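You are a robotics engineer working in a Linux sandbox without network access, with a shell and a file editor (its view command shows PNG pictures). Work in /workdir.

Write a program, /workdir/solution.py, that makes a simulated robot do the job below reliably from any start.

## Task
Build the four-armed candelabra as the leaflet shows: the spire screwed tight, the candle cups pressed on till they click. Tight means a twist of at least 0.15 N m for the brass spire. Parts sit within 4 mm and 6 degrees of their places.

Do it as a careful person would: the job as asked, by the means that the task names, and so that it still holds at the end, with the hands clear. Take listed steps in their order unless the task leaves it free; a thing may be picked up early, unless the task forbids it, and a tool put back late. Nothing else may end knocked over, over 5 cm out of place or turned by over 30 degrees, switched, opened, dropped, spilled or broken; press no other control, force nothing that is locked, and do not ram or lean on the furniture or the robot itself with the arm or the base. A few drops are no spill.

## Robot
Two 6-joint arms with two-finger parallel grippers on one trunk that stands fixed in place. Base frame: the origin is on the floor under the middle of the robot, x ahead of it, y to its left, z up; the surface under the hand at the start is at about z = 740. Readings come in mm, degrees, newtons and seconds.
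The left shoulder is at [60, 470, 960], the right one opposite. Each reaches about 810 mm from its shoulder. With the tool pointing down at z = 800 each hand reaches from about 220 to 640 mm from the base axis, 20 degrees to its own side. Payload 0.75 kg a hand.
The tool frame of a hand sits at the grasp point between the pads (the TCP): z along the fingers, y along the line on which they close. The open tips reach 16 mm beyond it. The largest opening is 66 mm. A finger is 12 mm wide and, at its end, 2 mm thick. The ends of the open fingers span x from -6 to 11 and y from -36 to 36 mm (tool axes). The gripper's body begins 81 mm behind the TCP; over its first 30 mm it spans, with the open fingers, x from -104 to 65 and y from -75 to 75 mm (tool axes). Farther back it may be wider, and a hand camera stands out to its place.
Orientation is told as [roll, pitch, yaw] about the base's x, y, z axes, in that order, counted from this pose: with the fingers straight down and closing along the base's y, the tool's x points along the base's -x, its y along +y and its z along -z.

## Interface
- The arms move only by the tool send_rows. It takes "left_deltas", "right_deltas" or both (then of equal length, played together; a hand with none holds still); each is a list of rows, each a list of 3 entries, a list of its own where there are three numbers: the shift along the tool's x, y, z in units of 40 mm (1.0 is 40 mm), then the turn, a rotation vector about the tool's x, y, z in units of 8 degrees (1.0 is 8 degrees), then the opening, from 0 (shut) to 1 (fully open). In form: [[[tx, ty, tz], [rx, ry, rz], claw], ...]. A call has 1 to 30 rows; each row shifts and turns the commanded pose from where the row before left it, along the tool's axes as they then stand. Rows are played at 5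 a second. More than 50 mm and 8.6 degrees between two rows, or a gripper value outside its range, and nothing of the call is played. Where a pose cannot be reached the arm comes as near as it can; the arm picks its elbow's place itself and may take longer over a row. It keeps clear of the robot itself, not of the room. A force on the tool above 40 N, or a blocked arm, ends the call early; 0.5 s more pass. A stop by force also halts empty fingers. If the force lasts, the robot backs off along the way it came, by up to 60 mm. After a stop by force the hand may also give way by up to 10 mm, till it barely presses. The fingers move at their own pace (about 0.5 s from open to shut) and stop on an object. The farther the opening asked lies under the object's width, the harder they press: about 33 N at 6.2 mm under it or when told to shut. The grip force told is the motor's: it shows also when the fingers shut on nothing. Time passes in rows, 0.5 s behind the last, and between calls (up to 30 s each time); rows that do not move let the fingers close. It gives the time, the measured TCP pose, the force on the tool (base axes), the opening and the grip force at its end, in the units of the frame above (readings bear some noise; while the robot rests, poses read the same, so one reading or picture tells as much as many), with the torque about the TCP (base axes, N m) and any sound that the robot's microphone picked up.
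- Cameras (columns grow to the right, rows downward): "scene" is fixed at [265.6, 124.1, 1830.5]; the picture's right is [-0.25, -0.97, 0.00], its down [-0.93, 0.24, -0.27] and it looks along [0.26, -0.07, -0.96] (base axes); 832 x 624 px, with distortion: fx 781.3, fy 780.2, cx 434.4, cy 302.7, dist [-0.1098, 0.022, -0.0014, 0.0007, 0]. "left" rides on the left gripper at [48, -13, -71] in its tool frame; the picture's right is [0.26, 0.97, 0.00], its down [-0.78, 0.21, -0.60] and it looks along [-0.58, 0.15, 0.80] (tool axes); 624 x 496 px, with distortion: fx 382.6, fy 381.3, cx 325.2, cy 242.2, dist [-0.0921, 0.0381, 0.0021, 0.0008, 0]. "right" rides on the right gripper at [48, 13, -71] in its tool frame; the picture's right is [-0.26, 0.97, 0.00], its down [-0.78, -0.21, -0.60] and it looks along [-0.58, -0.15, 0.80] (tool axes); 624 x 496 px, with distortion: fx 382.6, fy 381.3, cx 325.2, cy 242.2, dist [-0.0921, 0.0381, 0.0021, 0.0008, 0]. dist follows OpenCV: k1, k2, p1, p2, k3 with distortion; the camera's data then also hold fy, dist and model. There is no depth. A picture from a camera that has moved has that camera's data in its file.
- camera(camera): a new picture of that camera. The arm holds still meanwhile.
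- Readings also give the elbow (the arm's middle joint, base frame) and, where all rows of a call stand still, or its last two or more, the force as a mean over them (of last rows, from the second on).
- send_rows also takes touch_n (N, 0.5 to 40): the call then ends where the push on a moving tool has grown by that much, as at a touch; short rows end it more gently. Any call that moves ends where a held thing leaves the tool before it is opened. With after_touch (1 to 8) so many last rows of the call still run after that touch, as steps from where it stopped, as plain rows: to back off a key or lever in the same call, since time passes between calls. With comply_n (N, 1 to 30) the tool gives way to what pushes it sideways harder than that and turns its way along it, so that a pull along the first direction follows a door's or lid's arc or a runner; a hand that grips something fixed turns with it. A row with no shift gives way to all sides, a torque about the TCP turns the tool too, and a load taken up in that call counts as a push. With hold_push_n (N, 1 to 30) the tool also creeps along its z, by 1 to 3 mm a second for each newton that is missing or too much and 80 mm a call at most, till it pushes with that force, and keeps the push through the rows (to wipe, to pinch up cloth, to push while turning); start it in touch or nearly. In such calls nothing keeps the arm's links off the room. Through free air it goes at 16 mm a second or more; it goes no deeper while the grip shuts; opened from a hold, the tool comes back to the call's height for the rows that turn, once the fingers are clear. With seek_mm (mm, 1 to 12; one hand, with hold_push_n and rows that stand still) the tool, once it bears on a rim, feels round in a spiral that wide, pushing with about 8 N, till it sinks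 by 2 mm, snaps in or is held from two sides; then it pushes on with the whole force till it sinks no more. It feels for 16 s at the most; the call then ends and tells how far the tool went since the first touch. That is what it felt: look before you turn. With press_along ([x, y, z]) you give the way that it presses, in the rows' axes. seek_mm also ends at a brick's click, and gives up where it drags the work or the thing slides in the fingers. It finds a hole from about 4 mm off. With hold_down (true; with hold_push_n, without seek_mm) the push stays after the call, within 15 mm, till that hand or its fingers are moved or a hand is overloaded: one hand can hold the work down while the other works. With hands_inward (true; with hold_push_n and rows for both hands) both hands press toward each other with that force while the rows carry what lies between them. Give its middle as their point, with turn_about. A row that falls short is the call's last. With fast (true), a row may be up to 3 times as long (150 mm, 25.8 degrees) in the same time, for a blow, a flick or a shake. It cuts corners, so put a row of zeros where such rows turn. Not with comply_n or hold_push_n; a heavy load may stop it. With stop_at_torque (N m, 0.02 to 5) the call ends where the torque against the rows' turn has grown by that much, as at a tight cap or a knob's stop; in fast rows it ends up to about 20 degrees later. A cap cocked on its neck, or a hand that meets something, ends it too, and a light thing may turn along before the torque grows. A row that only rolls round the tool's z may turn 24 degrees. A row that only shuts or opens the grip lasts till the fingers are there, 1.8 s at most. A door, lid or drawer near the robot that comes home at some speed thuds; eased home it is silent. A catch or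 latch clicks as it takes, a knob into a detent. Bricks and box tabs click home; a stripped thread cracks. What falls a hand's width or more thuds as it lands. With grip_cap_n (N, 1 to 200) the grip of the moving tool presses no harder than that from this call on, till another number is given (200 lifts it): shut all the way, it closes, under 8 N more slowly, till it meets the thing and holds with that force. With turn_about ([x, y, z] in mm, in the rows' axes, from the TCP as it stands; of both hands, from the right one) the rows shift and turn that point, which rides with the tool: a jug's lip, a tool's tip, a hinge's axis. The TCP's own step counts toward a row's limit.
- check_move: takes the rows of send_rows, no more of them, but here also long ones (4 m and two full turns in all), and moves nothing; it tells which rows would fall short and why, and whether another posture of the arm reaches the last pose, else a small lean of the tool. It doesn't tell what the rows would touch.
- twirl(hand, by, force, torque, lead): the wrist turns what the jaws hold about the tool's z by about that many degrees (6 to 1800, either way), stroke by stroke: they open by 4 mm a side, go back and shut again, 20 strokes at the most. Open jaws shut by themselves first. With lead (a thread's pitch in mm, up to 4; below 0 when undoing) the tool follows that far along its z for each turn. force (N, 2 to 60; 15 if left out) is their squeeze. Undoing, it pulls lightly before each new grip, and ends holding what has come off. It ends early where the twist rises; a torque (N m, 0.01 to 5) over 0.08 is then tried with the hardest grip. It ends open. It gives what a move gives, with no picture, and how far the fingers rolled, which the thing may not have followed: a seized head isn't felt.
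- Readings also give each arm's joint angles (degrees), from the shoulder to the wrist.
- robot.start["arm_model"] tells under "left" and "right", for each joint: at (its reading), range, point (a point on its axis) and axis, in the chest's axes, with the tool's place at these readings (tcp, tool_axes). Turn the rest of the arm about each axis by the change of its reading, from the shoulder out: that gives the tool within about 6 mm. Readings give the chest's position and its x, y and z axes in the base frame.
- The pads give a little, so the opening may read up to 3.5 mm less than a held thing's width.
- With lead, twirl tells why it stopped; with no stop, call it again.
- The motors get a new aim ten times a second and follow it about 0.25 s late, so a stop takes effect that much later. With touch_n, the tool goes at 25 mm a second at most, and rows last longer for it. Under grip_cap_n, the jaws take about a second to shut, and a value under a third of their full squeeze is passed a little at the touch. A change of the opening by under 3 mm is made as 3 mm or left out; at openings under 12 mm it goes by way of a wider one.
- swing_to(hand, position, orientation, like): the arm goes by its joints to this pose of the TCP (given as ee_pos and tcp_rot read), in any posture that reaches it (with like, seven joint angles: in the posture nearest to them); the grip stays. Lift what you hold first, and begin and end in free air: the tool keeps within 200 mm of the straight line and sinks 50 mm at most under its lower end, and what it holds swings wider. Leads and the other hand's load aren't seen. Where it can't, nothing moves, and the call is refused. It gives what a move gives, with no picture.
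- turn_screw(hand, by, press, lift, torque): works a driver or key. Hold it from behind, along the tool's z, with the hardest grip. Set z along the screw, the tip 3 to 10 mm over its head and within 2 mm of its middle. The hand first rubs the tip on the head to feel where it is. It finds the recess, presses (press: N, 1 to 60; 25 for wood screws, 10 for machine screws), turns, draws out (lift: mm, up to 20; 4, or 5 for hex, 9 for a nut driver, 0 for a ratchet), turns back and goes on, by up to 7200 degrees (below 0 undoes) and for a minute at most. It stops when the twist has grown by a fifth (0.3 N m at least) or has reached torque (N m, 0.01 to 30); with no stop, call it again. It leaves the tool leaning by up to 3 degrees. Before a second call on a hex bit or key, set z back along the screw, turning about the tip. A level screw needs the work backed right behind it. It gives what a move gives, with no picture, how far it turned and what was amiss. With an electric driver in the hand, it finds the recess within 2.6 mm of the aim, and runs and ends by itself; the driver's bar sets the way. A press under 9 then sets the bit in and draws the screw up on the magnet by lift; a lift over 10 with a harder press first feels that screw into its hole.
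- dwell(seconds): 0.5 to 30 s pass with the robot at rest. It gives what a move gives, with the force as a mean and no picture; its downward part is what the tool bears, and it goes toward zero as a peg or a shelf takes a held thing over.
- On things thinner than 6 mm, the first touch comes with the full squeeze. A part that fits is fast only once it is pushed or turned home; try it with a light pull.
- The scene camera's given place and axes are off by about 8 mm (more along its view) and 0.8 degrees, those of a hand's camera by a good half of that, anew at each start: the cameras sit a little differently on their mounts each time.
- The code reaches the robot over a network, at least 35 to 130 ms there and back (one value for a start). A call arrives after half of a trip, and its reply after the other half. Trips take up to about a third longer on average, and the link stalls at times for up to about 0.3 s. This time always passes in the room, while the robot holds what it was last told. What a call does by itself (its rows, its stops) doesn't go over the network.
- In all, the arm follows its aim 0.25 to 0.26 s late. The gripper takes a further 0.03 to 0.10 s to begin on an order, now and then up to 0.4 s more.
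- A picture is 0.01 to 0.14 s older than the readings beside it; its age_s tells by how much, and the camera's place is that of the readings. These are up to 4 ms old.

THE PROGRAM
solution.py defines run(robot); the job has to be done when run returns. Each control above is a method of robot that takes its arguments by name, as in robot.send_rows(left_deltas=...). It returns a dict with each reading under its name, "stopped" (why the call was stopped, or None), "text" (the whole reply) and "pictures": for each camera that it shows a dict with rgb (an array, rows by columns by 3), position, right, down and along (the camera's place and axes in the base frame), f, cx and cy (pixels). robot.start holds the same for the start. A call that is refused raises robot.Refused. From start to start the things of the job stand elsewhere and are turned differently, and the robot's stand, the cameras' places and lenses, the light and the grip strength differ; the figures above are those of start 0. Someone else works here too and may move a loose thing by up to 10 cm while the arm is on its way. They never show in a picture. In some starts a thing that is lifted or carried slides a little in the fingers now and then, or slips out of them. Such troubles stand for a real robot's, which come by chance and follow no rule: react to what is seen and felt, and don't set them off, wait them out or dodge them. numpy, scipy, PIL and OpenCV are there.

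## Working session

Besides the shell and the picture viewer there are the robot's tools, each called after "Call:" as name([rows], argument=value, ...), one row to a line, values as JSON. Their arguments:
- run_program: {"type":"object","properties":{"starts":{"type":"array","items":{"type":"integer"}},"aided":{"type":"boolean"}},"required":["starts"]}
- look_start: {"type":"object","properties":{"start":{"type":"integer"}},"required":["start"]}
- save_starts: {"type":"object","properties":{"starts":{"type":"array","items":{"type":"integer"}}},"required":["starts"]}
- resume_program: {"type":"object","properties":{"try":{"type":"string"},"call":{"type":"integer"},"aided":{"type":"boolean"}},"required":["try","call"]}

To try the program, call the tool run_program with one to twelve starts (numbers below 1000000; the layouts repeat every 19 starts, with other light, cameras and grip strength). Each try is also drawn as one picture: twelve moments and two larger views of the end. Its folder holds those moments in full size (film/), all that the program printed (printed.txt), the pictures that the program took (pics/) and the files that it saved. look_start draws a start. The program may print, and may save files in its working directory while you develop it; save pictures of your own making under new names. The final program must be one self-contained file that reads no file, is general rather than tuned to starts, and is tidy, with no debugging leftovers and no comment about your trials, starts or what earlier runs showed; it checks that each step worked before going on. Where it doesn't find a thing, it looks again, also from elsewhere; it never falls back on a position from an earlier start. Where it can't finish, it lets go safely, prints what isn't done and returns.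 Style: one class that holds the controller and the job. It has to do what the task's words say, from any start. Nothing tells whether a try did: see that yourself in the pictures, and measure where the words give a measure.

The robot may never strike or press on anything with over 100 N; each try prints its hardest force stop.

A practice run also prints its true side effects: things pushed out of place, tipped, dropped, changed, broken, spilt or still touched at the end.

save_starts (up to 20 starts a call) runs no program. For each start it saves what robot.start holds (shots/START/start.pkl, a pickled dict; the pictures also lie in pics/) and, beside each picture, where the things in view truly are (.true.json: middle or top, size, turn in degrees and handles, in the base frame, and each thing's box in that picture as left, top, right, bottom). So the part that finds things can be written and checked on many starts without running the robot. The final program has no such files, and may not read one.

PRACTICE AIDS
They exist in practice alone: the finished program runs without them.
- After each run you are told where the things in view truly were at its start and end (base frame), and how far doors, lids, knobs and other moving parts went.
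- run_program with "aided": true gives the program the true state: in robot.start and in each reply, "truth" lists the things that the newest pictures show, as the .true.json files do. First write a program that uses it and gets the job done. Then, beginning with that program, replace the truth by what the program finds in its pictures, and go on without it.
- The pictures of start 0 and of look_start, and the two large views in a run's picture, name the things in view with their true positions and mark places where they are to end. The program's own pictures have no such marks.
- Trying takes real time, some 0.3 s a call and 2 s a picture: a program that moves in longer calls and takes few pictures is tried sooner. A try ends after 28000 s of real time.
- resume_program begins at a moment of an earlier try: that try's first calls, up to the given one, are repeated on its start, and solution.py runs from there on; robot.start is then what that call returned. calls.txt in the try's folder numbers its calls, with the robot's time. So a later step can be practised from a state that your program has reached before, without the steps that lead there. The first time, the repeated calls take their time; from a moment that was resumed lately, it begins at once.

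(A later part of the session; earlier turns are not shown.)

```bash
cd /workdir && sed -n 1,330p src/o_job.py
```

```text
    # ------------------------------------------------------------ going and looking

    def moved(self, hand, stopped):
        """Makes sure that a move has ended freely, with the load still in the hand."""
        arm = self.arms[hand]
        if arm.held and self.gap(hand) < 0.6 * arm.width - 2:
            part, arm.held, arm.load = arm.held, None, 0.0
            part.pose = rested(part.kind, self.tool(hand) @ arm.grip, self.tray)
            self.lose(part, "has slipped out")
        if stopped:
            self.doubt = EVERYTHING
            raise Trouble(f"the {hand} arm was stopped: {stopped}")

    def lose(self, part, how):
        part.sure, part.failures, self.doubt = False, part.failures + 1, max(self.doubt, SOMETHING)
        if part is self.pending:
            self.pending, self.built = None, self.built[:-1]
        raise Trouble(f"the {part.kind} {how}")

    def go(self, hand, goal):
        """Takes the arm to a posture if there is a free way; tells whether there was."""
        path = self.route(hand, goal) if np.isfinite(goal).all() else None
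        if path is not None:
            self.moved(hand, self.sweep(hand, path))
        return path is not None

    def park(self, hand):
        return np.abs(self.joints(hand) - PARK).max() < 0.1 or self.go(hand, PARK)

    def travel(self, hand, tool):
        if not self.go(hand, inverse(hand, tool)) and not (self.park(OTHER[hand]) and self.go(hand, inverse(hand, tool))):
            raise Trouble(f"the {hand} arm has no free way")

    def look(self, hand, points, eyes=(), **wishes):
        """A view of the points from another side than from these eyes; an empty list if none can be had."""
        for q in self.viewpoints(hand, points, eyes, **wishes):
            if self.go(hand, q):
                return [self.snap(hand)]
        return []

    def eye(self, hand, tool):
        return (tool @ self.mount(hand))[:3, 3]

    def survey(self):
        """Pictures of the whole table from all cameras."""
        views = []
        for hand in HANDS:
            self.park(OTHER[hand])
            for q in SURVEY[spare_room(self.room(), hand, SURVEY, OPEN, COARSE_PROBES) > 14]:
                views += [self.snap(hand)] if self.go(hand, q) else []
            self.park(hand)
        return [self.snap("scene")] + views

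    def look_around(self, place):
        """Pictures of a place on the table from all sides that can be reached."""
        views, points = [], place + lattice([-40, 0, 40], [-40, 0, 40], [10])
        for hand in HANDS:
            self.park(OTHER[hand])
            for _ in range(3):
                views += self.look(hand, points, [v.pose[:3, 3] for v in views], ranges=(270, 340), heights=(35, 50, 65, 80))
            self.park(hand)
        return [self.snap("scene")] + views

    # ------------------------------------------------------------ knowing where things are

    def missing(self):
        return {kind: count - sum(p.kind == kind and p.sure for p in self.parts) for kind, count in COUNT.items()}

    def metal(self, views, low=TABLE_LOW, high=TABLE_HIGH):
        """The volume of metal that the views show, without the leaflet's print."""
        volume = metal_volume(views, low, high)
        cells = np.argwhere(volume)
        x, y, z = carry(invert(self.leaflet), low + cells * CELL).T
        volume[tuple(cells[(x > 0.57 * z - 4) & (np.abs(y) < 230) | (over_floor(self.tray, low + cells * CELL) < -1)].T)] = 0
        return volume

    def search_seats(self, views):
        """Looks whether a lost part of the kind that is due has ended on its seat."""
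        for part in [p for p in self.parts if not p.sure and p.hand and p.kind in SEATS and p.kind == self.due()]:
            heights, cover = np.arange(PROUD.get(part.kind, 0), SEATS[part.kind][2], 8), cover_of(self.standing())
            for seat in [] if self.pending else self.open_seats(part.kind):
                seen = max((judge(part.kind, seat @ shift(0, 0, z), views, cover, self.tray, (5, 3, 2)) for z in heights),
                           key=lambda p: p.merit)
                miss = step_between(nearest_like(part.kind, seat, seen.pose), seen.pose)
                if seen.merit > 0.62 and norm(miss[:2]) < 5 and norm(miss[3:5]) < 0.2:
                    part.pose, part.sure = seen.pose, True
                    self.await_check(part, nearest_like(part.kind, seat, seen.pose))
                    break

    def search(self, views, least=LEAST_MERIT, low=TABLE_LOW, high=TABLE_HIGH):
        """Looks for the parts whose places are not known. Returns the place of most of the metal that is left over."""
        self.search_seats(views)
        volume, known = self.metal(views, low, high), self.standing()
        for found in find_parts(views, self.missing(), volume, low, known, self.tray, least):
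            missed = [p for p in self.parts if p.kind == found.kind and not p.sure]
            if missed:
                part = min(missed, key=lambda p: norm(p.pose[:3, 3] - found.pose[:3, 3]))
                part.pose, part.sure = found.pose, True
            else:
                self.parts.append(SimpleNamespace(kind=found.kind, pose=found.pose, sure=True, failures=0, hand=None,
                                                  fast=found.kind not in PROUD))
        rest = ndimage.uniform_filter(np.abs(volume).sum(2), 15)
        return np.r_[low[:2] + CELL * np.array(np.unravel_index(rest.argmax(), rest.shape)), TABLE]

    def search_near(self, place, least):
        reach = np.array([140, 140, 200])
        self.search(self.look_around(place), least, np.maximum(TABLE_LOW, place - reach), np.minimum(TABLE_HIGH, place + reach))

    def search_all(self, views):
        """Searches the whole table, and looks more closely wherever metal is left over while a part is missing."""
        for least in (0.7, 0.62, LEAST_MERIT):
            place = self.search(views, least)
            if not any(self.missing().values()):
                break
            views += self.look_around(place)
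        else:
            self.search(views)

    def place_tray(self, views):
        self.tray = find_tray(views)
        self.furniture, self.rack.pose = furniture(self.tray, self.leaflet), self.tray @ RACK_PLACE

    def take_stock(self):
        """Finds lost parts near where they were; failing that, checks everything against new views of the table."""
        for part in [p for p in self.parts if not p.sure] * (self.doubt == SOMETHING):
            if not part.sure:
                self.search_near(part.pose[:3, 3], 0.75)
        if self.doubt == EVERYTHING or not all(p.sure for p in self.parts):
            views = self.survey()
            self.place_tray(views)
            if self.built:
                self.find_work(views)
            for part in self.loose():
                seen = judge(part.kind, part.pose, views, cover_of(self.standing(part)), self.tray, (5, 3, 2))
                part.pose, part.sure = seen.pose, seen.merit > 0.7
            self.search_all(views)
        self.parts, self.doubt = [p for p in self.parts if p.sure], NOTHING

    def refit(self, part, views):
        """Fits a loose part to new views; returns by how many mm it was off. It counts as lost if they don't show it."""
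        cover, before = cover_of(self.standing(part)), part.pose
        fits = [judge(part.kind, before, views, cover, self.tray, spans, 220) for spans in ((3, 2, 1.5), (9, 7, 5, 3, 2, 1.5))]
        best = max(fits, key=lambda p: p.merit)
        best = max([best] + [judge(part.kind, pose, views, cover, self.tray, (3, 2, 1.5), 220) for pose in look_alikes(best)[1:]],
                   key=lambda p: p.merit * (1.03 if p is best else 1))
        if min(best.merit, judge(part.kind, best.pose, views[-1:], cover, self.tray, (1.5,), 400).merit) < LEAST_MERIT / 2:
            self.lose(part, "is not where it was")
        part.pose = nearest_like(part.kind, best.pose, before)
        return norm(carry(part.pose, SHAPES[part.kind].inner) - carry(before, SHAPES[part.kind].inner)).max()

    def follow_work(self, views, parts, others=()):
        """Fits parts that hang together to new views; returns how far they have moved, as a pose."""
        work = belief(joint_shape(parts), parts[0].pose, (4, 4, 1.5, 0.004, 0.004, 0.02), parts[0].pose)
        fit([work, *others], views, (8, 5, 3, 2), cover_of([]), [0.2] + [1.5] * (len(views) - 1), 400)
        if work.support < LEAST_SUPPORT:
            self.doubt = EVERYTHING
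            raise Trouble(f"the {parts[0].kind} is not where it was")
        return move_together(parts, work.pose)

    def find_work(self, views):
        """Finds the candelabra in views of the whole table, wherever it has been moved."""
        foot, shape = self.built[0].pose, joint_shape(self.built)
        places = [p[:2, 3] - foot[:2, 3] for p in propose("foot", self.metal(views), TABLE_LOW, 1)]
        guesses = [foot] + [shift(*place, 0) @ foot @ turn(2, yaw) for place in places for yaw in rad(np.arange(0, 360, 15))]
        fits = [fit([belief(shape, pose, (6, 6, 1.5, 0.004, 0.004, 0.1), pose)], best_views(views, shape, pose, 6), (10, 6, 3, 2),
                    cover_of([])) for pose in guesses]
        move_together(self.built, max(fits, key=lambda b: b.support * (1.25 if b is fits[0] else 1)).pose)

    def held_belief(self, hand, slip=np.zeros(6)):
        """Where the held part is; it can slide along the pads and turn, most easily about the line on which they close."""
        arm, pads = self.arms[hand], shift(PAD_MIDDLE, 0, 8)
        pivot = self.tool(hand) @ pads
        return belief(SHAPES[arm.held.kind], pivot @ nudged(np.eye(4), slip) @ invert(pads) @ arm.grip, GRIP_SPREAD, pivot)

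    def regard(self, hand, views):
        """Finds how the held part sits in the fingers, where it may have slid or swung; returns by how many mm."""
        arm, cover, before = self.arms[hand], cover_of(self.standing()), self.arms[hand].grip
        slips = [np.zeros(6), *self.chance.normal(size=(20, 6)) * GRIP_SPREAD * ([2.5, 1, 2.5, 1, 3.5, 1] if arm.firm else [3, 3, 3, 7, 4, 7])]
        fits = [fit([self.held_belief(hand, slip)], views, (7, 5, 3, 2, 1.5), cover, [0.2] + [1.5] * (len(views) - 1)) for slip in slips]
        best = max(fits, key=lambda b: b.support * min(1, b.count / (fits[0].count + 1)) * (1.25 if b is fits[0] else 1))
        arm.held.pose = best.pose
        arm.grip, points = invert(self.tool(hand)) @ best.pose, best.shape.inner
        return norm(carry(nearest_like(arm.held.kind, arm.grip, before), points) - carry(before, points)).max()

    def inspect(self, hand):
        """Looks how the held part sits, from the side too if it seems to have moved far; returns by how many mm."""
        arm, views = self.arms[hand], [self.snap(hand)]
        before, slip = arm.grip, self.regard(hand, views)
        if slip > 6:
            views += self.look(OTHER[hand], carry(arm.held.pose, SHAPES[arm.held.kind].inner), [views[0].pose[:3, 3]])
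            arm.grip = before
            slip = self.regard(hand, views)
        return slip

    def check_slip(self, hand, slip):
        if slip > 6:
            raise Trouble(f"the {self.arms[hand].held.kind} has shifted in the fingers")

    # ------------------------------------------------------------ taking and setting down

    def grip(self, hand, opening):
        arm = self.arms[hand]
        arm.opening = opening
        return self.play(hand, self.rows_to(hand, [arm.command] * 4))

    def take(self, part, move, plan):
        """Looks at a part, planning anew if it lies otherwise than thought, and grips it. Returns the hand."""
        views, shape = [], SHAPES[part.kind]
        for _ in range(4):
            hand, grasp = move.hand, invert(part.pose) @ move.start @ move.grasp
            hover = part.pose @ grasp @ shift(0, 0, -HOVER)
            self.park(OTHER[hand])
            views = views or self.look(hand, carry(part.pose, shape.inner), [self.eye(hand, hover)])
            self.travel(hand, hover)
            views.append(self.snap(hand))
            if self.refit(part, views) < 2.5:
                break
            move = plan()
            if not move:
                raise Trouble(f"the {part.kind} cannot be taken as it lies")
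        else:
            self.lose(part, "does not lie still")
        arm = self.arms[hand]
        arm.grip, arm.width, arm.release, arm.firm = invert(grasp), move.width, move.opening, move.firm
        self.close_on(hand, part)
        return hand

    def close_on(self, hand, part):
        """Moves in on a part from just before it, and grips it."""
        arm = self.arms[hand]
        tool, arm.opening = part.pose @ invert(arm.grip), arm.release
        self.moved(hand, self.glide(hand, tool @ shift(0, 0, -24)))
        self.settle(hand, tool @ shift(0, 0, -24), 1.5, 1)
        self.moved(hand, self.glide(hand, tool, 6, free=False))
        self.grip(hand, 0)
        if not (arm.width - 4 if arm.firm else 0.45 * arm.width) < self.gap(hand) < arm.width + 3.5:
            self.grip(hand, arm.release)
            self.glide(hand, tool @ shift(0, 0, -HOVER))
            self.lose(part, "was missed by the fingers")
        arm.held, arm.load, arm.width, part.hand = part, MASS[part.kind], min(arm.width, self.gap(hand) + 3), hand

    def lift(self, hand):
        self.moved(hand, self.glide(hand, shift(0, 0, LIFT) @ self.tool(hand), 7, free=False))
        self.inspect(hand)

    def let_go(self, hand):
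        """Opens the fingers and draws them back."""
        arm = self.arms[hand]
        part, tool = arm.held, self.tool(hand)
        part.pose, arm.held, arm.load = tool @ arm.grip, None, 0.0
        self.relax(hand)
        self.grip(hand, arm.release)
        self.moved(hand, self.glide(hand, tool @ shift(0, 0, -HOVER), 7, free=False))

    def set_down(self, hand, pose):
        """Sets the held part down in this pose, on the table or in the rack."""
        arm = self.arms[hand]
        part = arm.held
        if part.kind == "arm" and pose[2, 2] > 0.99 and norm(pose[:2, 3] - self.rack.pose[:2, 3]) < 80:
            self.put_on(hand, pose, TENON, [self.rack])
            return self.let_go(hand)
        self.travel(hand, shift(0, 0, LIFT - 10) @ pose @ invert(arm.grip))
        self.check_slip(hand, self.inspect(hand))
        tool = nearest_like(part.kind, pose, part.pose) @ invert(arm.grip)
        self.moved(hand, self.glide(hand, shift(0, 0, 8) @ tool, 8))
        self.moved(hand, self.glide(hand, shift(0, 0, -2.5) @ tool, 3, free=False))
        self.let_go(hand)
        part.pose = rested(part.kind, part.pose, self.tray)

    def put_aside(self, hand):
        """Sets the held part down out of the way: in a pose in which it rests or else as upright as can be."""
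        part = self.arms[hand].held
        for leans in [RESTS[part.kind]] + [[lean, -lean] for lean in range(25, 180, 25)]:
            move = self.plan_move(part, self.rests(part, leans, 180), None, -30, regrasp=False)
            if move:
                self.set_down(hand, move.end)
                return leans is RESTS[part.kind] or self.lose(part, "may have tipped")
        raise Trouble(f"the {part.kind} cannot be set down")

    def shove(self, part, hand, tool, slide):
        """Pushes a part along the table with the fingertips, till the stroke ends or the part jams."""
        self.park(OTHER[hand])
        self.travel(hand, tool @ shift(0, 0, -HOVER))
        self.grip(hand, PUSHING_GAP)
        self.moved(hand, self.glide(hand, tool @ shift(0, 0, -20)))
        self.settle(hand, tool @ shift(0, 0, -20), 1.5, 1)
        for share in np.linspace(0, 1, int(norm(slide) / 25) + 2):
            goal = shift(*share * slide) @ tool
            self.moved(hand, self.glide(hand, goal, 6, free=False))
            if norm(self.tool(hand)[:3, 3] - goal[:3, 3]) > 10:
                break
        part.pose, self.doubt = shift(*share * slide) @ part.pose, EVERYTHING
        self.moved(hand, self.glide(hand, self.tool(hand) @ shift(0, 0, -HOVER), 7, free=False))
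        self.lose(part, "has been pushed to a better place")

    # ------------------------------------------------------------ putting a part on its seat

    def sight(self, hand, goal, slide, hosts):
        """Measures the held part and the mouth of its seat with both hands' cameras; returns the goal as it truly lies."""
        arm, views = self.arms[hand], [self.snap(hand), self.snap(OTHER[hand])]
        self.check_slip(hand, self.regard(hand, views))
        held = self.held_belief(hand)
        goal, frame = self.follow_work(views, hosts, [held]) @ goal, hosts[0].pose
        mouth = goal @ shift(0, 0, 0 if arm.held.kind == "arm" else slide)
        centre, cover = (invert(frame) @ mouth)[:3, 3], cover_of(self.standing())
        shape = solid([cropped(moved(SHAPES[p.kind], invert(frame) @ p.pose), centre, MOUTH_RANGE) for p in hosts],
                      rod=hosts[0].kind == "foot")
        seat = belief(shape, frame, (2, 2, 1.5, 0.015, 0.015, 0.015), mouth)
        fit([seat, held], views, (4, 2.5, 1.5, 1), cover[norm(cover - mouth[:3, 3]) > MOUTH_RANGE + 6], [0.2, 1.5], 300)
        arm.grip = invert(self.tool(hand)) @ held.pose
        goal = seat.pose @ invert(frame) @ goal
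        return goal if SHAPES[arm.held.kind].folds else nearest_like(arm.held.kind, goal, held.pose)

    def height_over(self, hand, goal):
        """Where the held part's leading end is, in the axes of its goal."""
        arm = self.arms[hand]
        end = shift(0, 0, -TENON * (arm.held.kind == "arm"))
        return (invert(goal @ end) @ self.tool(hand) @ arm.grip @ end)[:3, 3]

    def watch(self, hand, goal, slide, eyes):
        """Brings the other hand's camera to where it sees the seat's mouth, from another side than these eyes."""
        arm, helper = self.arms[hand], OTHER[hand]
        way = goal @ shift(0, 0, np.linspace(0, slide, 4)) @ invert(arm.grip)
        blocks = [b for tool in [*way, way[0] @ shift(0, 0, -HOVER)] for b in arm_blocks(hand, inverse(hand, tool), OPEN)[:7]]
        mouth = carry(goal, lattice([-5, 5], [-5, 5], np.array([-3, 4, 11]) + (0 if arm.held.kind == "arm" else slide)))
        places = self.viewpoints(helper, mouth, eyes + [self.eye(hand, self.tool(hand))], heights=(8, 20, 35),
                                 avoid=[block_obstacle(*b) for b in blocks if np.isfinite(b[1]).all()])
        any(self.go(helper, q) for q in places)
        eyes.append(self.eye(helper, self.tool(helper)))
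```

```bash
cd /workdir && sed -n 330,660p src/o_job.py; cat src/z_run.py
```

```text
    def enter(self, hand, goal, slide, hosts):
        """Pecks lightly at the seat's mouth with the held part; returns the goal, and whether the part is seen to be in."""
        arm = self.arms[hand]
        for peck in range(3):
            for _ in range(3):
                goal = self.sight(hand, goal, slide, hosts)
                near = norm(self.height_over(hand, goal) - [0, 0, slide + 4.5]) < 3
                self.settle(hand, goal @ shift(0, 0, slide + 4.5) @ invert(arm.grip))
                self.moved(hand, None)
                if near:
                    break
            aside = self.chance.normal(size=2) * 0.3 * peck
            self.moved(hand, self.glide(hand, goal @ shift(*aside, slide - PECK) @ invert(arm.grip), 3, free=False))
            goal = self.sight(hand, goal, slide, hosts)
            x, y, z = self.height_over(hand, goal)
            if z < slide - PECK / 2 and np.hypot(x, y) < 3.5:
                return goal, True
            self.withdraw(hand, goal, slide + 5)
        return goal, False

    def withdraw(self, hand, goal, height):
        """Draws the held part up along its seat's axis, to this height at least."""
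        rise = max(height - self.height_over(hand, goal)[2], 4)
        self.moved(hand, self.glide(hand, shift(*rise * goal[:3, 2]) @ self.tool(hand), 6, free=False))

    def slide_on(self, hand, goal, slide):
        """Lowers the held part along its seat's axis, feeling about where it catches."""
        arm, caught = self.arms[hand], 0
        proud = PROUD.get(arm.held.kind, 0)
        while caught < 9:
            height = self.height_over(hand, goal)[2]
            aim = max(height - (5 if caught else 9 if height > slide - 22 else 36), proud - 3)
            angle, reach = 2.4 * caught, np.interp(caught, [1, 2, 8], [0, 1, 2.2])
            twist = rad(dict(hub=1.8, arm=0.7).get(arm.held.kind, 0) * caught) * (-1) ** caught
            target = goal @ shift(reach * np.cos(angle), reach * np.sin(angle), aim) @ turn(2, twist)
            self.moved(hand, self.glide(hand, target @ invert(arm.grip), 3 if height - aim < 10 else 6, free=False))
            reached = self.height_over(hand, goal)[2]
            if reached < proud + 2.5 and aim < proud + 1:
                break
            caught = caught + 1 if reached > aim + 2.5 else 0

    def press(self, hand, goal):
        """Presses the held cup down, harder and harder, till it clicks or gives way."""
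        arm = self.arms[hand]
        for force in range(7, 22, 3):
            tool = goal @ shift(0, 0, PROUD["cup"] - 1) @ invert(arm.grip)
            stopped, (x, y, z) = self.push(hand, tool, -force * goal[:3, 2]), self.height_over(hand, goal)
            if stopped or arm.held.fast or np.hypot(x, y) > 6 or z < -9:
                break
        self.relax(hand)

    def drive_home(self, hand, goal, slide):
        """Takes the held part down its seat, and a cup on till it clicks; tells whether it may be let go."""
        part = self.arms[hand].held
        self.slide_on(hand, goal, slide)
        if part.kind == "cup":
            return part.fast or self.press(hand, goal) or part.fast
        self.regard(hand, [self.snap(hand), self.snap(OTHER[hand])])
        x, y, z = self.height_over(hand, goal)
        return np.hypot(x, y) < 6 and z < max(0.4 * slide, PROUD.get(part.kind, 0) + 3.5)

    def put_on(self, hand, goal, slide, hosts):
        """Slides the held part onto its seat, while the other hand watches from the side. Returns the seat."""
        arm, eyes = self.arms[hand], []
        part = arm.held
        self.travel(hand, goal @ shift(0, 0, slide + 12) @ invert(arm.grip))
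        try:
            for _ in range(2):
                self.watch(hand, goal, slide, eyes)
                goal, entered = self.enter(hand, goal, slide, hosts)
                if entered and self.drive_home(hand, goal, slide):
                    return goal
                self.withdraw(hand, goal, slide + 12)
        except Trouble:
            if arm.held and part.kind == "cup" and part.fast:
                return goal
            if arm.held:
                self.withdraw(hand, goal, slide + 16)
            raise
        part.failures, arm.firm = part.failures + 1, False
        raise Trouble(f"the {part.kind} does not go on")

    def twist(self, hand):
        """The torque that is read against a clockwise roll of the tool, friction included."""
        return -np.dot(self.reply[hand + "_ft_torque"], self.tool(hand)[:3, 2])

    def screw(self, hand, goal):
        """Turns the spire, which the hand holds on the rod's tip, stroke by stroke till it is tight.

        Long strokes run it down till the twist rises. Short ones then tighten it as far as the pads hold."""
        arm, friction, snug, firm = self.arms[hand], [], False, 0
        height, spire = np.clip(self.height_over(hand, goal)[2], 0, THREAD), arm.held
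        spire.pose, arm.held, arm.load = goal @ shift(0, 0, height), None, 0.0
        try:
            self.park(OTHER[hand])
            for stroke in range(24):
                start, twists = SIDE[hand] * arm.q[5], []
                for step in range(1, 5) if snug else ():
                    self.roll(hand, start + rad(3.5) * step)
                    twists.append(self.twist(hand) - np.mean(friction))
                snug = np.mean(twists[1:]) > TIGHT / 2 if snug else bool(self.roll(hand, STROKE, 11, stop_at_torque=0.12))
                firm += bool(twists) and np.sort(twists)[-2] > TIGHT + 0.02
                height = max(0, height - (SIDE[hand] * arm.q[5] - start) / (2 * np.pi) * PITCH)
                self.note(stroke, snug, twists, height)
                self.relax(hand)
                self.grip(hand, SPIRE_OPENING)
                if firm == 3:
                    break
                self.moved(hand, self.roll(hand, rad(7) * (stroke % 3) - STROKE))
                friction.append(-self.twist(hand))
                self.anchor(hand)
                spire.pose = self.seats("spire")[0] @ shift(0, 0, height)
                self.follow_work([self.snap(hand)], self.built)
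                tool = nearest_like("spire", spire.pose @ shift(0, 0, 19.5 - height) @ turn(0, np.pi), self.tool(hand))
                self.settle(hand, tool @ shift(-2 * snug, 0, 0), 0.7)
                self.relax(hand)
                self.grip(hand, 0)
                if self.gap(hand) < 14:
                    break
        finally:
            spire.fast, arm.grip = firm > 0, invert(self.tool(hand)) @ spire.pose
            self.grip(hand, SPIRE_OPENING)
            self.glide(hand, self.tool(hand) @ shift(0, 0, -HOVER - 12), 7, free=False)

    def await_check(self, part, goal):
        """Counts a part as built in, till a look tells whether it is home."""
        self.pending, part.seat, part.tries = part, invert(self.built[0].pose) @ goal, 0
        self.built.append(part)

    def release(self, hand, goal):
        return self.screw(hand, goal) if self.arms[hand].held.kind == "spire" else self.let_go(hand)

    def install(self, hand, goal, slide):
        goal = self.put_on(hand, goal, slide, self.built)
        self.await_check(self.arms[hand].held, goal)
        self.release(hand, goal)

    def measure_seat(self, part, views):
        """Fits the part that was put on last. Returns how far over its seat it is, which is infinite if it isn't there."""
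        shape, hosts = SHAPES[part.kind], self.built[:-1]
        left, home = (belief(shape, pose, (1.5, 1.5, 4, 0.04, 0.04, 0.04)) for pose in (part.pose, hosts[0].pose @ part.seat))
        self.follow_work(views, hosts, [left])
        seen = max([left, fit([home], left.views, (5, 3, 2), cover_of(hosts))], key=lambda b: b.support)
        there = seen.support > LEAST_SUPPORT and filled(shape, seen.pose, seen.views, cover_of(hosts), PAINT[part.kind]) > 0.5
        part.pose = seen.pose
        return abs((invert(hosts[0].pose @ part.seat) @ seen.pose)[2, 3]) if there else np.inf

    def secure(self, part):
        """Sees whether the part that was put on last is home and fast. If not, takes hold of it again to make it so."""
        hand, arm = part.hand, self.arms[part.hand]
        hover = part.pose @ invert(arm.grip) @ shift(0, 0, -HOVER)
        if norm(self.tool(hand)[:3, 3] - hover[:3, 3]) > 30:
            self.travel(hand, hover)
        views = [self.snap(hand), self.snap(OTHER[hand])]
        off = self.measure_seat(part, views)
        if off > 2.5:
            points = carry(part.pose, SHAPES[part.kind].inner)
            views += self.look(OTHER[hand], points, [v.pose[:3, 3] for v in views], heights=(8, 20, 35))
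            off = self.measure_seat(part, views)
        clicked, goal = part.kind == "cup" and part.fast, self.built[0].pose @ part.seat
        if off == np.inf and not clicked:
            self.lose(part, "has not stayed on its seat")
        if not (clicked or part.fast and off < 2.5 or part.tries == 3):
            part.tries += 1
            self.close_on(hand, part)
            try:
                self.drive_home(hand, goal, SEATS[part.kind][2])
            finally:
                if arm.held:
                    self.release(hand, goal)
            return
        self.faults += [f"the {part.kind} sits {off:.0f} mm off its seat"] * int(off > 4 and not clicked)
        seat = nearest_like(part.kind, min(self.seats(part.kind), key=lambda s: norm(s[:3, 3] - goal[:3, 3])), part.pose)
        spin = step_between(seat, part.pose)[3:] * dict(arm=[1, 1, 1], hub=[0, 0, 1]).get(part.kind, 0)
        part.pose, self.pending = nudged(seat, np.r_[0, 0, 0, spin]), None

    # ------------------------------------------------------------ the steps

    def loose(self, *kinds):
        """The parts, of these kinds or of any, that are yet to be built in and whose places are known."""
        return [p for p in self.standing(self.rack, *self.built) if p.sure and p.kind in (kinds or COUNT)]

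    def seats(self, kind):
        host, seats, _ = SEATS[kind]
        return [p.pose @ seat for p in self.built if p.kind == host for seat in seats]

    def open_seats(self, kind):
        """The seats that wait for a part of this kind, the farthest from the side where such parts lie first."""
        seats = [s for s in self.seats(kind) if all(p.kind != kind or norm(p.pose[:2, 3] - s[:2, 3]) > 15 for p in self.built)]
        return sorted(seats, key=lambda seat: -remoteness(kind, seat))

    def covered(self, part):
        """Whether another part lies on this one."""
        others = [shape_obstacle(SHAPES[p.kind], p.pose) for p in self.loose() if p is not part]
        rising = carry(shift(0, 0, np.arange(8, LIFT, 3)) @ part.pose, SHAPES[part.kind].cloud[:, :3])
        return np.sum(distances(others, rising).min(0) < 1) > 12

    def free_up(self, parts):
        """Takes up one of these parts, or else a neighbour, by whatever grasp there is, or pushes it into better reach."""
        def apart(a, b):
            return distance_to_shape(SHAPES[a.kind], a.pose, carry(b.pose, SHAPES[b.kind].cloud[:, :3])).min()
        near = [p for p in self.loose() if p.kind != "foot" and any(p is not q and apart(p, q) < FAR for q in parts)]
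        for part in sorted([p for p in parts if p.kind != "foot"] + near, key=lambda p: 2 * self.covered(p) + p.failures // 3):
            def plan():
                return self.plan_take(part, self.room(part)) or self.plan_take(part, self.room(part), rough=True)
            move = plan()
            awkward = not self.plan_take(part, self.furniture)
            stroke = self.plan_push(part) if awkward and (part.failures % 3 < 2 or not move) else None
            if stroke:
                return self.shove(part, *stroke)
            if move:
                part.failures += 1
                return self.lift(self.take(part, move, plan))
        self.doubt, self.patience = EVERYTHING, self.patience - PATIENCE // 4
        raise Trouble(f"no {parts[0].kind} can be taken")

    def stand_foot(self):
        """Clears a way for the foot, which is too heavy to lift, and slides it to the site."""
        foot = self.loose("foot")[0]
        way, blockers = np.linspace(foot.pose[:2, 3], self.site[:2, 3], 12), []
        for part in self.loose(*SEATS):
            apart = norm(carry(part.pose, SHAPES[part.kind].cloud[:, :3])[:, None, :2] - way).min(0)
            blockers += [part] * int(part.failures < 3 and (apart[-1] < 105 or apart.min() < min(68, apart[0] - 3)))
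        move = None if blockers else self.plan_drag(foot, self.site)
        if not move:
            return self.free_up(blockers or [foot])
        hand = self.take(foot, move, lambda: self.plan_drag(foot, self.site))
        arm = self.arms[hand]
        goal = nearest_like("foot", self.site, foot.pose) @ invert(arm.grip)
        try:
            self.moved(hand, self.glide(hand, goal, 6, free=False))
            behind = step_between(self.tool(hand), goal) * [1, 1, 0, 0, 0, 0]
            self.moved(hand, self.glide(hand, nudged(goal, np.clip(behind, -30, 30)), 6, free=False))
        finally:
            if arm.held:
                self.let_go(hand)
        views = [self.snap(hand)]
        views += self.look(OTHER[hand], carry(foot.pose, SHAPES["foot"].inner), [views[0].pose[:3, 3]], ranges=(250, 300))
        seen = fit([belief(SHAPES["foot"], foot.pose, (8, 8, 5, 0.1, 0.1, 0.02), foot.pose)], views, (14, 9, 5, 3, 2),
                   cover_of(self.standing(foot)), [0.2] + [1.5] * (len(views) - 1), 400)
        if seen.support < LEAST_SUPPORT:
            self.lose(foot, "is not where it was left")
        foot.pose, foot.failures = seen.pose, foot.failures + 1
        off = step_between(nearest_like("foot", self.site, foot.pose), foot.pose)
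        if norm(off[3:5]) < rad(3) and (norm(off[:2]) < 18 and abs(off[5]) < rad(15) or foot.failures > 3):
            foot.pose = facing(self.site[:3, 2], foot.pose[:3, 0], foot.pose[:3, 3])
            self.built.append(foot)

    def fetch(self, kind, rise):
        """Takes up a part of this kind for the next seat: one that is easy to bring there, and harder to bring elsewhere."""
        parts, seats = [p for p in self.loose(kind) if not self.covered(p)], self.open_seats(kind)
        for seat in seats:
            best, move, part = -np.inf, None, None
            for regrasp in (False, True):
                for candidate in parts:
                    bonus = remoteness(kind, candidate.pose) / 70
                    better = self.plan_move(candidate, seat[None], rise, max(best - bonus, -12), regrasp)
                    best, move, part = (better.score + bonus, better, candidate) if better else (best, move, part)
            if move:
                return self.lift(self.take(part, move, lambda: self.plan_move(part, seat[None], rise)))
        return self.free_up(self.loose(kind))

    def deliver(self, hand, slide):
        """Brings the held part to a seat, or to a place where it can be taken better."""
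        part = self.arms[hand].held
        for seat in self.open_seats(part.kind):
            move = self.plan_move(part, seat[None], slide + 12, -30)
            if move:
                return self.set_down(hand, move.end) if move.goal is None else self.install(hand, move.end, slide)
        return self.put_aside(hand)

    def advance(self):
        """Does the next thing that brings the job nearer to its end."""
        hand, kind = next((hand for hand in HANDS if self.arms[hand].held), None), self.due()
        if self.site is None:
            self.get_ready()
        elif hand and (self.doubt or self.arms[hand].held.kind != kind):
            self.put_aside(hand)
        elif hand:
            self.deliver(hand, SEATS[kind][2])
        elif self.doubt:
            self.take_stock()
        elif self.pending:
            self.secure(self.pending)
        elif not self.loose(kind):
            self.doubt, self.patience = EVERYTHING, self.patience - PATIENCE // 3
        elif kind == "foot":
            self.stand_foot()
        else:
            self.fetch(kind, SEATS[kind][2] + 12)

    def get_ready(self):
        """Calibrates the robot and finds the tray, the leaflet and the parts."""
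        for hand in HANDS:
            self.moved(hand, self.sweep(hand, [PARK]))
        views = self.survey()
        self.leaflet, self.rack = find_leaflet(self.calibrate(views).marks), SimpleNamespace(kind="rack", sure=True)
        self.place_tray(views)
        place = (self.tray @ shift(-TRAY_HALF[0] - 88, 10 - self.tray[1, 3], 0))[:3, 3]
        self.parts, self.site = [self.rack], facing(self.tray[:3, 2], np.array([1.0, 0, 0]), place)
        self.search_all(views)

    def to_do(self):
        """How many parts of each kind are yet to be built in, in the leaflet's order."""
        left = {kind: count - sum(p.kind == kind and p is not self.pending for p in self.built) for kind, count in COUNT.items()}
        return {kind: count for kind, count in left.items() if count}

    def due(self):
        return next(iter(self.to_do()), None)

    def attempt(self, step, *arguments):
        try:
            step(*arguments)
        except (Trouble, ValueError, self.robot.Refused) as trouble:
            print(trouble)

    def build(self):
        """Does the whole job, and tells what is left undone if it cannot."""
        while self.due() and self.patience > 0:
            before = self.to_do()
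            self.attempt(self.advance)
            self.patience = self.patience - 1 if self.to_do() == before else PATIENCE
        for hand in HANDS:
            for _ in range(3):
                self.attempt(self.put_aside if self.arms[hand].held else self.park, hand)
        self.faults += [f"{count} x {kind} not built in" for kind, count in self.to_do().items()]
        self.faults += [f"the {p.kind} is not fast" for p in self.built if not p.fast]
        print("Not done: " + "; ".join(self.faults) if self.faults else "The candelabra is built.")


def run(robot):
    CandelabraBuilder(robot).build()
```

```bash
cd /workdir && cat dev/harness.py dev/full.py dev/sum.sh; cat dev/t32.py; cat dev/sim.py; cat dev/ps.py; cat dev/sim_a.txt | tail -20
```

```text
import pickle, time, os, traceback, glob
np.set_printoptions(precision=1, suppress=True, linewidth=200)
cv2.setNumThreads(1)
LOG=open('log.txt','a',buffering=1)
def log(*a): print(*a,file=LOG)
FITS=[]
_fit=fit
def fit(beliefs,*a,**k):
    before=[b.pose for b in beliefs]; r=_fit(beliefs,*a,**k); FITS.append((beliefs,before)); del FITS[:-12]; return r
def _overlay(v,items,centre,radius,size=330):
    c,d=project(v,centre[None]); r=min(radius*v.lens[0,0]/max(d[0],30),330); s=size/2/r; M=np.array([[s,0,size/2-s*c[0,0]],[0,s,size/2-s*c[0,1]]])
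    im=cv2.warpAffine(np.ascontiguousarray(v.rgb[...,::-1]),M,(size,size),flags=cv2.INTER_CUBIC)
    for (sh,T),col in zip(items,((0,0,255),(255,255,0),(0,255,0))):
        P,A,O=outline(sh,carry(invert(T),v.pose[None,:3,3])[0],int(150*max(1,sh.reach/radius)**1.5)); P=carry(T,P)
        if len(P):
            for p in project(v,P[in_sight(v,P)])[0]@M[:,:2].T+M[:,2]: cv2.circle(im,(int(p[0]*16),int(p[1]*16)),14,col,-1,cv2.LINE_AA,4)
    return im
def sd(a,b): d=step_between(a,b); return f'{d[:3]}{np.degrees(d[3:])}'
def tilt(T): return round(float(np.degrees(np.arccos(-T[2,2]))))
class Dev(CandelabraBuilder):
    def __init__(self, robot):
        for h in HANDS: robot.start['pictures'].setdefault(h,dict(along=[0,0,1.],right=[1.,0,0],position=[0,0,0]))
        self.all_views=[]; self.calls=[]; self.t0=time.time(); self.ncall=0; self.nfig=0; super().__init__(robot); os.makedirs('fig',exist_ok=True)
    def say(self,*a): log(f'[{self.ncall}]',*a)
    def fig(self,label,views,items,centre,radius):
        if not views: return
        im=np.hstack([_overlay(v,items,centre,radius) for v in views[-3:]]); self.nfig+=1
        cv2.putText(im,f'{self.ncall} {label}',(4,16),0,.55,(255,255,255),2); cv2.imwrite(f'fig/{self.ncall:04d}_{self.nfig:03d}_{label}.jpg',im)
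    def call(self, control, **a):
        self.ncall+=1; r=super().call(control, **a)
        self.calls.append((self.ncall,control,{k:v for k,v in a.items() if 'deltas' not in k},{k:v for k,v in r.items() if k not in('pictures','truth')},{h:(x.q,x.command) for h,x in self.arms.items()}))
        if r['stopped']: self.say('   STOP',control,r['stopped'])
        for k in r:
            if 'sound' in k or 'hear' in k: self.say('   SOUND',r[k])
        return r
    def snap(self, camera):
        self.ncall+=1; v=super().snap(camera); v.ncall=self.ncall; w=copy(v); w.rgb=w.blocks=None; w.maps=[]; self.all_views.append(w); return v
    def calibrate(self,views):
        r=super().calibrate(views); self.say('calib',r.sightings,'jitter',np.sqrt((r.jitter[:,:3]**2).mean()).round(2)); return r
    def refit(self,part,views):
        before=part.pose; merits=[]; global judge; j=judge
        def spy(*a,**k): r=j(*a,**k); merits.append(round(float(r.merit),2)); return r
        judge=spy
        try: return super().refit(part,views)
        finally:
            judge=j; sh=SHAPES[part.kind]; self.say('  refit',part.kind,merits,sd(before@shift(*sh.middle),part.pose@shift(*sh.middle)),f'low {over_floor(self.tray,carry(part.pose,sh.cloud[:,:3])).min():.1f}')
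            self.keep(part.kind,part.pose,views,'refit'); self.fig('refit_'+part.kind,views,[(sh,part.pose)],carry(part.pose,sh.middle[None])[0],sh.reach*1.3)
    def take(self,part,move,plan):
        self.say('take',part.kind,part.pose[:3,3].round(),move.hand,'tilt',tilt(move.start@move.grasp),tilt(move.end@move.grasp),f'w {move.width:.1f} score {move.score:.1f}','seat' if move.goal is not None else 'rest',f't={time.time()-self.t0:.0f}')
        h=super().take(part,move,plan); self.say(f'  gripped {self.gap(h):.1f}'); return h
    def regard(self,h,views):
        a=self.arms[h]; g=a.grip; global fit; f=fit; sup=[]
        def spy(*x,**k): r=f(*x,**k); sup.append(r); return r
        fit=spy
        try: r=super().regard(h,views)
        finally: fit=f
        b=[s for s in sup if s.pose is a.held.pose][0]; P=shift(PAD_MIDDLE,0,8)
        self.say(f'  held {a.held.kind} gap {self.gap(h):.1f} moved {r:.1f} sup {sup[0].support:.2f}/{sup[0].count} max {max(s.support for s in sup):.2f}','' if b is sup[0] else f'SWITCH {b.support:.2f}/{b.count}',sd(P,a.grip@invert(g)@P))
        if len(views)==1 or r>4: self.fig('held_'+a.held.kind,b.views,[(b.shape,b.pose)],carry(b.pose,b.shape.middle[None])[0],b.shape.reach*1.3)
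        return r
    def push(self,h,F):
        r=super().push(h,F); self.say(f'   push {norm(F):.0f}',self.tool(h)[:3,3],self.reply.get(h+'_mean force'),self.gap(h)); return r
    def search(self,views,*a):
        before=[(p,p.sure) for p in self.parts]; t=time.process_time(); r=super().search(views,*a)
        new=[p for p in self.parts if p.sure and not any(p is q and s for q,s in before)]
        self.say('search',len(views),a[:1],f'{time.process_time()-t:.0f}s',*[f'{p.kind}{p.pose[:3,3].round().astype(int)}' for p in new],'missing',{k:c for k,c in self.missing().items() if c})
        if len(new)<6:
            for p in new: sh=SHAPES[p.kind]; self.fig('found_'+p.kind,best_views(views,sh,p.pose,3),[(sh,p.pose)],carry(p.pose,sh.middle[None])[0],sh.reach*1.6)
        return r
    def attempt(self,step,*a):
        try: step(*a)
        except (Trouble,ValueError,self.robot.Refused) as t:
            self.say('TROUBLE',t,'|',' '.join(f.name for f in traceback.extract_tb(t.__traceback__)[1:]))
            if not isinstance(t,Trouble): log(traceback.format_exc())
        if self.site is not None: self.save()
        if self.stop_when(self): raise SystemExit
    stop_when=staticmethod(lambda b:False)
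    def stand_foot(self):
        try: super().stand_foot()
        finally:
            f=[p for p in self.parts if p.kind=='foot'][0]; self.say('foot',sd(nearest_like('foot',self.site,f.pose),f.pose),len(self.built),*[f'sup {x[0][0].support:.2f} {sd(np.eye(4),x[0][0].motion)}' for x in FITS[-1:]])
    def let_go(self,h):
        self.say(f'  let go gap {self.gap(h):.1f}'); super().let_go(h)
    def follow_work(self,views,others=()):
        try: return super().follow_work(views,others)
        finally:
            b=FITS[-1][0][0]; self.say(f'  work sup {b.support:.2f} n {b.count}',sd(np.eye(4),b.motion),'slack',*[(a.pose-v.pose)[:3,3] for a,v in zip(b.views[1:],views[1:])])
    def sight(self,hand,goal,slide,hosts,views):
        g=super().sight(hand,goal,slide,hosts,views); s,h=FITS[-1][0]; a=self.arms[hand]
        self.say(f'  sight seat {s.support:.2f}/{s.count}',sd(np.eye(4),s.motion),f'held {h.support:.2f}/{h.count}',sd(np.eye(4),h.motion),'at',self.height_over(hand,g))
        self.keep(a.held.kind,h.pose,s.views,'sight'); self.fig('sight_'+a.held.kind,s.views,[(s.shape,s.pose),(h.shape,h.pose)],s.pivot[:3,3]+[0,0,6],40); return g
    def slide_on(self,hand,goal,slide):
        self.trace=(hand,goal); self.steps=[self.height_over(hand,goal)]
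        try: return super().slide_on(hand,goal,slide)
        finally: self.trace=None; self.say('  slide',slide,*self.steps)
    trace=None
    def glide(self,hand,*a,**k):
        r=super().glide(hand,*a,**k)
        if self.trace and self.arms[hand].held: self.steps.append(self.height_over(*self.trace))
        return r
    def measure_seat(self,part,goal,views):
        r=super().measure_seat(part,goal,views); w,s=FITS[-2][0]; s=max([s,FITS[-1][0][0]],key=lambda b:b.support); self.say('  SEATED',part.kind,f'{r[1]:.1f} sup {s.support:.2f}/{s.count}',sd(nearest_like(part.kind,r[0],part.pose),part.pose))
        self.keep(part.kind,s.pose,s.views,'seated'); self.fig('seated_'+part.kind,s.views,[(w.shape,w.pose),(s.shape,s.pose)],carry(s.pose,s.shape.middle[None])[0],max(45,s.shape.reach*1.3)); return r
    def set_down(self,hand,pose):
        self.say('  set down',pose[:3,3].round(),tilt(pose@invert(self.arms[hand].grip))); return super().set_down(hand,pose)
    KEEP=('arms','scene_errors','casts','sample_views','tray','leaflet','rack','site','parts','built','ncall','doubt','clicks','tight','faults')
    def save(self):
        small={}
        for c,v in self.sample_views.items(): w=small[c]=copy(v); w.maps=[]; w.blocks=None; w.rgb=np.broadcast_to(np.uint8(0),v.rgb.shape).copy()[:,:,:0]
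        pickle.dump({k:getattr(self,k) for k in self.KEEP}|dict(sample_views=small),open(f'state_{self.ncall}.pkl','wb'))
    def restore(self,run,call):
        self.__dict__.update(pickle.load(open(glob.glob(f'/workdir/runs/{run}*/state_{call}.pkl')[0],'rb'))); self.furniture=furniture(self.tray,self.leaflet)
        for a in self.arms.values(): a.load=getattr(a,'load',0.0)
        for p in self.parts: p.pose=facing(p.pose[:3,2],p.pose[:3,0],p.pose[:3,3])
        self.call('dwell',seconds=.5)
    def note(self,*a): self.say('   ',*[np.round(x,2) if isinstance(x,(list,float)) else [l for l in x.split('\n') if not l.startswith(('left_','right_','chest','time','right joints','left joints'))] if isinstance(x,str) else x for x in a])
    sets=None
    def keep(self,kind,pose,views,tag):
        if self.sets is not None:
            vs=[copy(v) for v in views]
            for v in vs: v.maps=[]
            self.sets.append((kind,pose,vs,tag,self.ncall,[(p.kind,p.pose) for p in self.standing()]))
    def truth(self,name):
        t=self.robot.camera(camera='scene').get('truth') or []; self.ncall+=1
        return [(np.round(x['centre'],1).tolist(),x.get('yaw'),x.get('tilt')) for x in t if name in x['name']]
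    def dump(self, name='log.pkl'):
        if self.sets: pickle.dump(self.sets,open('sets.pkl','wb'))
        pickle.dump(dict(views=self.all_views,calls=self.calls,arms=self.arms,scene=self.scene_errors,casts=self.casts),open(name,'wb'))

def drive(robot,prepare=None,stop=None,sets=False):
    b=Dev(robot)
    if sets: b.sets=[]
    if stop: b.stop_when=stop
    try:
        if prepare: prepare(b)
        b.build()
    except SystemExit: pass
    except Exception: log(traceback.format_exc())
    finally: b.say(f'END built {len(b.built)} faults {b.faults} t={time.time()-b.t0:.0f} cpu={time.process_time():.0f}'); b.dump()
def run(robot): drive(robot)
#!/bin/bash
for p in "$@"; do for d in /workdir/runs/$p*; do echo "== $(basename $d)"; grep -E "TROUBLE|Traceback|Error|END|STOP|SOUND (thud|crack)|search|SWITCH" $d/log.txt | cut -c1-${W:-190} | head -${N:-30}; done; done
from sim import *
G=[g for g in grasps('spire',True) if g[1]>50]; print(len(G),len(grasps('spire',True)))
for g in G[::12]: print(g[0][:3,3],g[0][:3,2].round(2)*10,g[0][:3,1]*10,np.round(g[1:],1))
for n,kind in ((5,'spire'),(11,'spire')):
    self=b=make(n+19); part=b.loose(kind)[0]
    b.stand_foot(); b.parts=[p for p in b.parts if p.kind not in('knop','stem','hub','cup')]
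    P=part.pose; hand='left' if n==5 else 'right'; u=unit((P[:3,3]-shoulder(hand))*[1,1,0])
    for d in (-14,-8,-4,0,4):
        part.pose=shift(*u*d)@P; m=b.plan_take(part,b.room(part),True)
        print(n,d,m and (m.hand,round(m.score,1),round(m.width),tilt(m.start@m.grasp),np.degrees(inverse(m.hand,m.start@m.grasp)),(invert(m.grasp)@shift(0,0,58))[:3,3]),b.plan_push(part) is not None)
from ps import *
import sys
class Sim(CandelabraBuilder):
    def say(self,*a): self.log.append(' '.join(str(x) for x in a))
    def take(self,part,move,plan):
        a=self.arms[move.hand]; a.grip=invert(move.start@move.grasp)@part.pose; a.width,a.release,a.firm,a.held=move.width,move.opening,move.firm,part; part.hand=move.hand
        pin=part.kind=='arm' and norm(invert(a.grip)[:2,3])>40
        self.say(f'{part.kind}:{move.hand[0]}{move.score:.1f}'+('' if move.firm else '(rough)')+'P'*int(pin)); return move.hand
    def lift(self,h): self.arms[h].held.pose=shift(0,0,LIFT)@self.arms[h].held.pose
    def set_down(self,h,pose):
        p=self.arms[h].held; p.pose=pose; self.arms[h].held=None; self.say(f'>({pose[0,3]:.0f},{pose[1,3]:.0f}{"U" if p.kind=="arm" and pose[2,2]>.99 else ""})')
    def install(self,h,goal,slide):
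        p=self.arms[h].held; p.pose=goal; p.fast=True; self.arms[h].held=None; self.built.append(p); self.say('|')
    def shove(self,part,h,tool,slide):
        self.say('SHOVE',part.kind,h[0],slide.round(),tilt(tool)); part.pose=rested(part.kind,shift(*slide*(1-15/norm(slide)))@part.pose,self.tray); part.failures+=1
    def take_stock(self):
        self.say('STOCK'); self.doubt=0
        for p in self.parts: p.sure=True
    def park(self,h): return True
    def attempt(self,step,*a):
        try: step(*a)
        except Trouble as t: self.say('TROUBLE',t)
    def stand_foot(self):
        foot=self.loose('foot')[0]; r=self.rng; foot.pose=shift(*r.uniform(-8,8,2),0)@self.site@turn(2,rad(r.uniform(-8,8))); self.built.append(foot)
        for p in self.loose():
            if norm(carry(p.pose,SHAPES[p.kind].cloud[:,:3])[:,:2]-self.site[:2,3]).min()<105: self.say('clear',p.kind); p.pose=self.rests(p,RESTS[p.kind],180)[0]
def make(n):
    b=fresh(n,Sim); b.log=[]; b.pending=None; b.patience=PATIENCE; b.rng=np.random.default_rng(n)
    for p in b.parts[1:]: p.fast=p.kind not in PROUD; p.hand=None
    return b
if __name__=='__main__':
  for n in map(int,sys.argv[1:]):
    t=time.time(); b=make(n+19); b.build(); print(n,f'{time.time()-t:.0f}s',' '.join(b.log),flush=True)
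from st import *
def fresh(n,cls=CandelabraBuilder):
    parts,tray,leaflet=pickle.load(open(f'/workdir/surv/{n}_det.pkl','rb'))
    b=cls.__new__(cls); b.tray,b.leaflet=tray,leaflet; b.furniture=furniture(tray,leaflet); b.chance=np.random.default_rng(0)
    b.rack=SimpleNamespace(kind='rack',pose=tray@RACK_PLACE,sure=True)
    b.parts=[b.rack]+[SimpleNamespace(kind=p[0],pose=p[1],sure=True,failures=0) for p in parts]; b.built=[]
    b.arms={h:SimpleNamespace(q=PARK.copy(),errors=np.zeros(14),held=None,grip=None,opening=OPEN,load=0,mount=np.eye(4)) for h in HANDS}
    b.reply={h+'_finger_gap':OPEN for h in HANDS}; b.doubt=0; b.faults=[]; b.tight=False
    place=(tray@shift(-TRAY_HALF[0]-88,10-tray[1,3],0))[:3,3]; b.site=facing(tray[:3,2],np.array([1.,0,0]),place)
    return b
if __name__=='__main__':
  for n in range(19,38):
    b=fresh(n)
    for p in b.loose():
        sh=SHAPES[p.kind]; m=carry(p.pose,sh.middle[None])[0]; low=over_floor(b.tray,carry(p.pose,sh.cloud[:,:3])).min()
        if m[0]>600 and carry(invert(b.tray),m[None])[0,0]>105 and abs(m[1])<330 or p.pose[2,2]<-0.5 or p.kind in('hub','pan') and p.pose[2,2]<0.97:
            a=b.plan_take(p,b.room(p)); r=None if a else b.plan_take(p,b.room(p),True)
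            print(n%19,p.kind,m.round(),'axis',np.array2string(p.pose[:3,2],precision=2),'tray edge',(carry(invert(b.tray),m[None])[0,0]-TRAY_HALF[0]).round(),'leaflet',carry(invert(b.leaflet),m[None])[0,:2].round(),'firm' if a else 'rough' if r else 'NONE',round((a or r).score,1) if a or r else '',flush=True)
The candelabra is built.
0 53s stem:l0.6 | hub:l0.6 | knop:r0.5 | spire:l-4.7 >(247,133) spire:l-2.8 >(275,140) spire:l-0.5 | arm:r-4.3 >(298,-288) arm:r-1.1P | arm:l-0.7P | arm:l-4.9 >(372,292) arm:l-0.9P | arm:l-2.6P >(513,232U) arm:l0.3 | pan:r0.6 | pan:r0.8 | pan:r0.9 | pan:r0.9 | cup:r0.7 | cup:r0.6 | cup:r-0.0 | cup:r0.7 |
The candelabra is built.
2 66s stem:l0.9 | hub:l0.5 | knop:l0.6 | spire:l-5.0 >(335,309) spire:l-2.9 >(290,140) spire:l-0.5 | arm:l-0.3P | arm:l-0.5P | arm:l-2.6P >(510,324U) arm:l-0.2P | arm:l-5.8P >(309,308) arm:l-2.6P >(511,274U) arm:l0.2 | pan:r0.7 | pan:r0.8 | pan:r0.9 | pan:r0.9 | cup:r-0.0 | cup:r0.4 | cup:l-2.8 >(322,267) cup:l0.7 | cup:r0.6 |
The candelabra is built.
4 39s stem:l0.9 | hub:l0.5 | knop:l0.6 | spire:l-4.6 >(321,255) spire:l-2.7 >(275,140) spire:l-0.5 | arm:r-0.5P | arm:l-0.2P | arm:l-0.2P | arm:l-0.8P | pan:r0.5 | pan:r0.8 | pan:r0.9 | pan:r0.9 | cup:l-0.1 | cup:r-1.4 | cup:l-3.6 >(326,264) cup:l0.7 | cup:r-2.0 >(326,-284) cup:r0.7 |
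The candelabra is built.
6 41s stem:l0.8 | hub:l0.6 | knop:r0.5 | SHOVE spire l [-90. -52.  -1.] 50 spire:l-2.9 >(290,140) spire:l-0.3 | arm:l-0.3P | arm:l-0.5P | arm:l-0.6P | arm:l-7.5P >(317,314) arm:l-2.5P >(522,270U) arm:l0.2 | pan:r0.7 | pan:r0.8 | pan:r0.9 | pan:r0.9 | cup:r0.5 | cup:r0.8 | cup:r0.4 | cup:l-4.8 >(470,19) cup:r0.5 |
The candelabra is built.
8 35s stem:l0.4 | hub:l0.1 | knop:l-0.3 | spire:r-5.5 >(342,-328) spire:r-2.9 >(290,-180) spire:r-0.6 | arm:l-0.3P | arm:l-0.3P | arm:l-0.8P | arm:l-1.4P | pan:r0.6 | pan:r0.8 | pan:r0.9 | pan:r0.9 | cup:r0.3 | cup:r0.5 | cup:r-0.1 | cup:r0.3 |
The candelabra is built.
10 50s clear arm stem:l0.2 | hub:l0.4 | knop:l0.5 | spire:r-3.0 >(335,-300) spire:r-0.7 | arm:r-1.4P | arm:l-0.2P | arm:l-2.9P >(519,221U) arm:l-0.2P | arm:l-3.0 >(344,317) TROUBLE the arm may have tipped STOCK arm:l-0.1P >(519,221U) arm:l1.1P | pan:r0.7 | pan:r0.8 | pan:r0.8 | pan:r0.9 | cup:r-1.3 >(330,-282) cup:r0.7 | cup:r0.9 | cup:r0.6 | cup:l-1.4(rough) >(335,261) cup:l0.8 |
The candelabra is built.
12 40s stem:l0.7 | hub:l0.6 | knop:l-0.6 | spire:l-4.1 >(290,140) spire:l-0.5 | arm:l-0.4P | arm:l-0.2P | arm:l-2.6P >(518,271U) arm:l-0.2P | arm:l-6.2 >(361,252) arm:l-2.7P >(518,271U) arm:l0.2 | pan:r0.7 | pan:r0.8 | pan:r0.9 | pan:r0.9 | cup:l0.5 | cup:r0.6 | cup:r0.4 | cup:r-1.1 |
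The candelabra is built.
14 54s stem:l-0.9 >(352,309) stem:l0.7 | hub:l0.6 | knop:r0.2 | spire:r-6.2 >(315,-280) spire:r-2.8 >(290,-180) spire:r-0.6 | arm:l-0.7P | arm:l-0.2P | arm:l-3.5P >(511,276U) arm:l-0.2P | arm:l-2.7P >(511,276U) arm:l0.1 | pan:r0.8 | pan:r0.8 | pan:r0.9 | pan:r0.9 | cup:r0.3 | cup:r0.4 | cup:r0.4 | cup:r-2.4 |
The candelabra is built.
16 76s clear arm clear arm stem:l0.8 | hub:l0.4 | knop:r0.5 | spire:r-5.3 >(470,-29) spire:l-2.8 >(290,140) spire:l-0.5 | arm:r-3.7P >(528,98U) arm:l-0.4P | arm:r-3.6P >(528,98U) arm:l-0.3P | arm:l-3.1P >(531,248U) arm:l-0.2P | arm:l-6.7P >(309,308) arm:l-2.8P >(531,248U) arm:l0.2 | pan:r0.7 | pan:r0.8 | pan:r0.9 | pan:r0.9 | cup:r0.1 | cup:r0.8 | cup:r0.7 | cup:r0.3 |
The candelabra is built.
18 34s clear arm stem:l0.8 | hub:l0.4 | knop:l0.6 | spire:l-3.5 >(290,140) spire:l-0.5 | arm:l-0.3P | arm:l-0.4P | arm:l-2.6P >(521,274U) arm:l-0.2P | arm:l-2.8P >(521,274U) arm:l0.2 | pan:r0.5 | pan:r0.8 | pan:r0.9 | pan:r0.9 | cup:r-0.1 | cup:r0.8 | cup:r-1.2 >(326,-284) cup:r0.7 | SHOVE cup r [   1. -154.    0.] 30 cup:r-0.4 |
```

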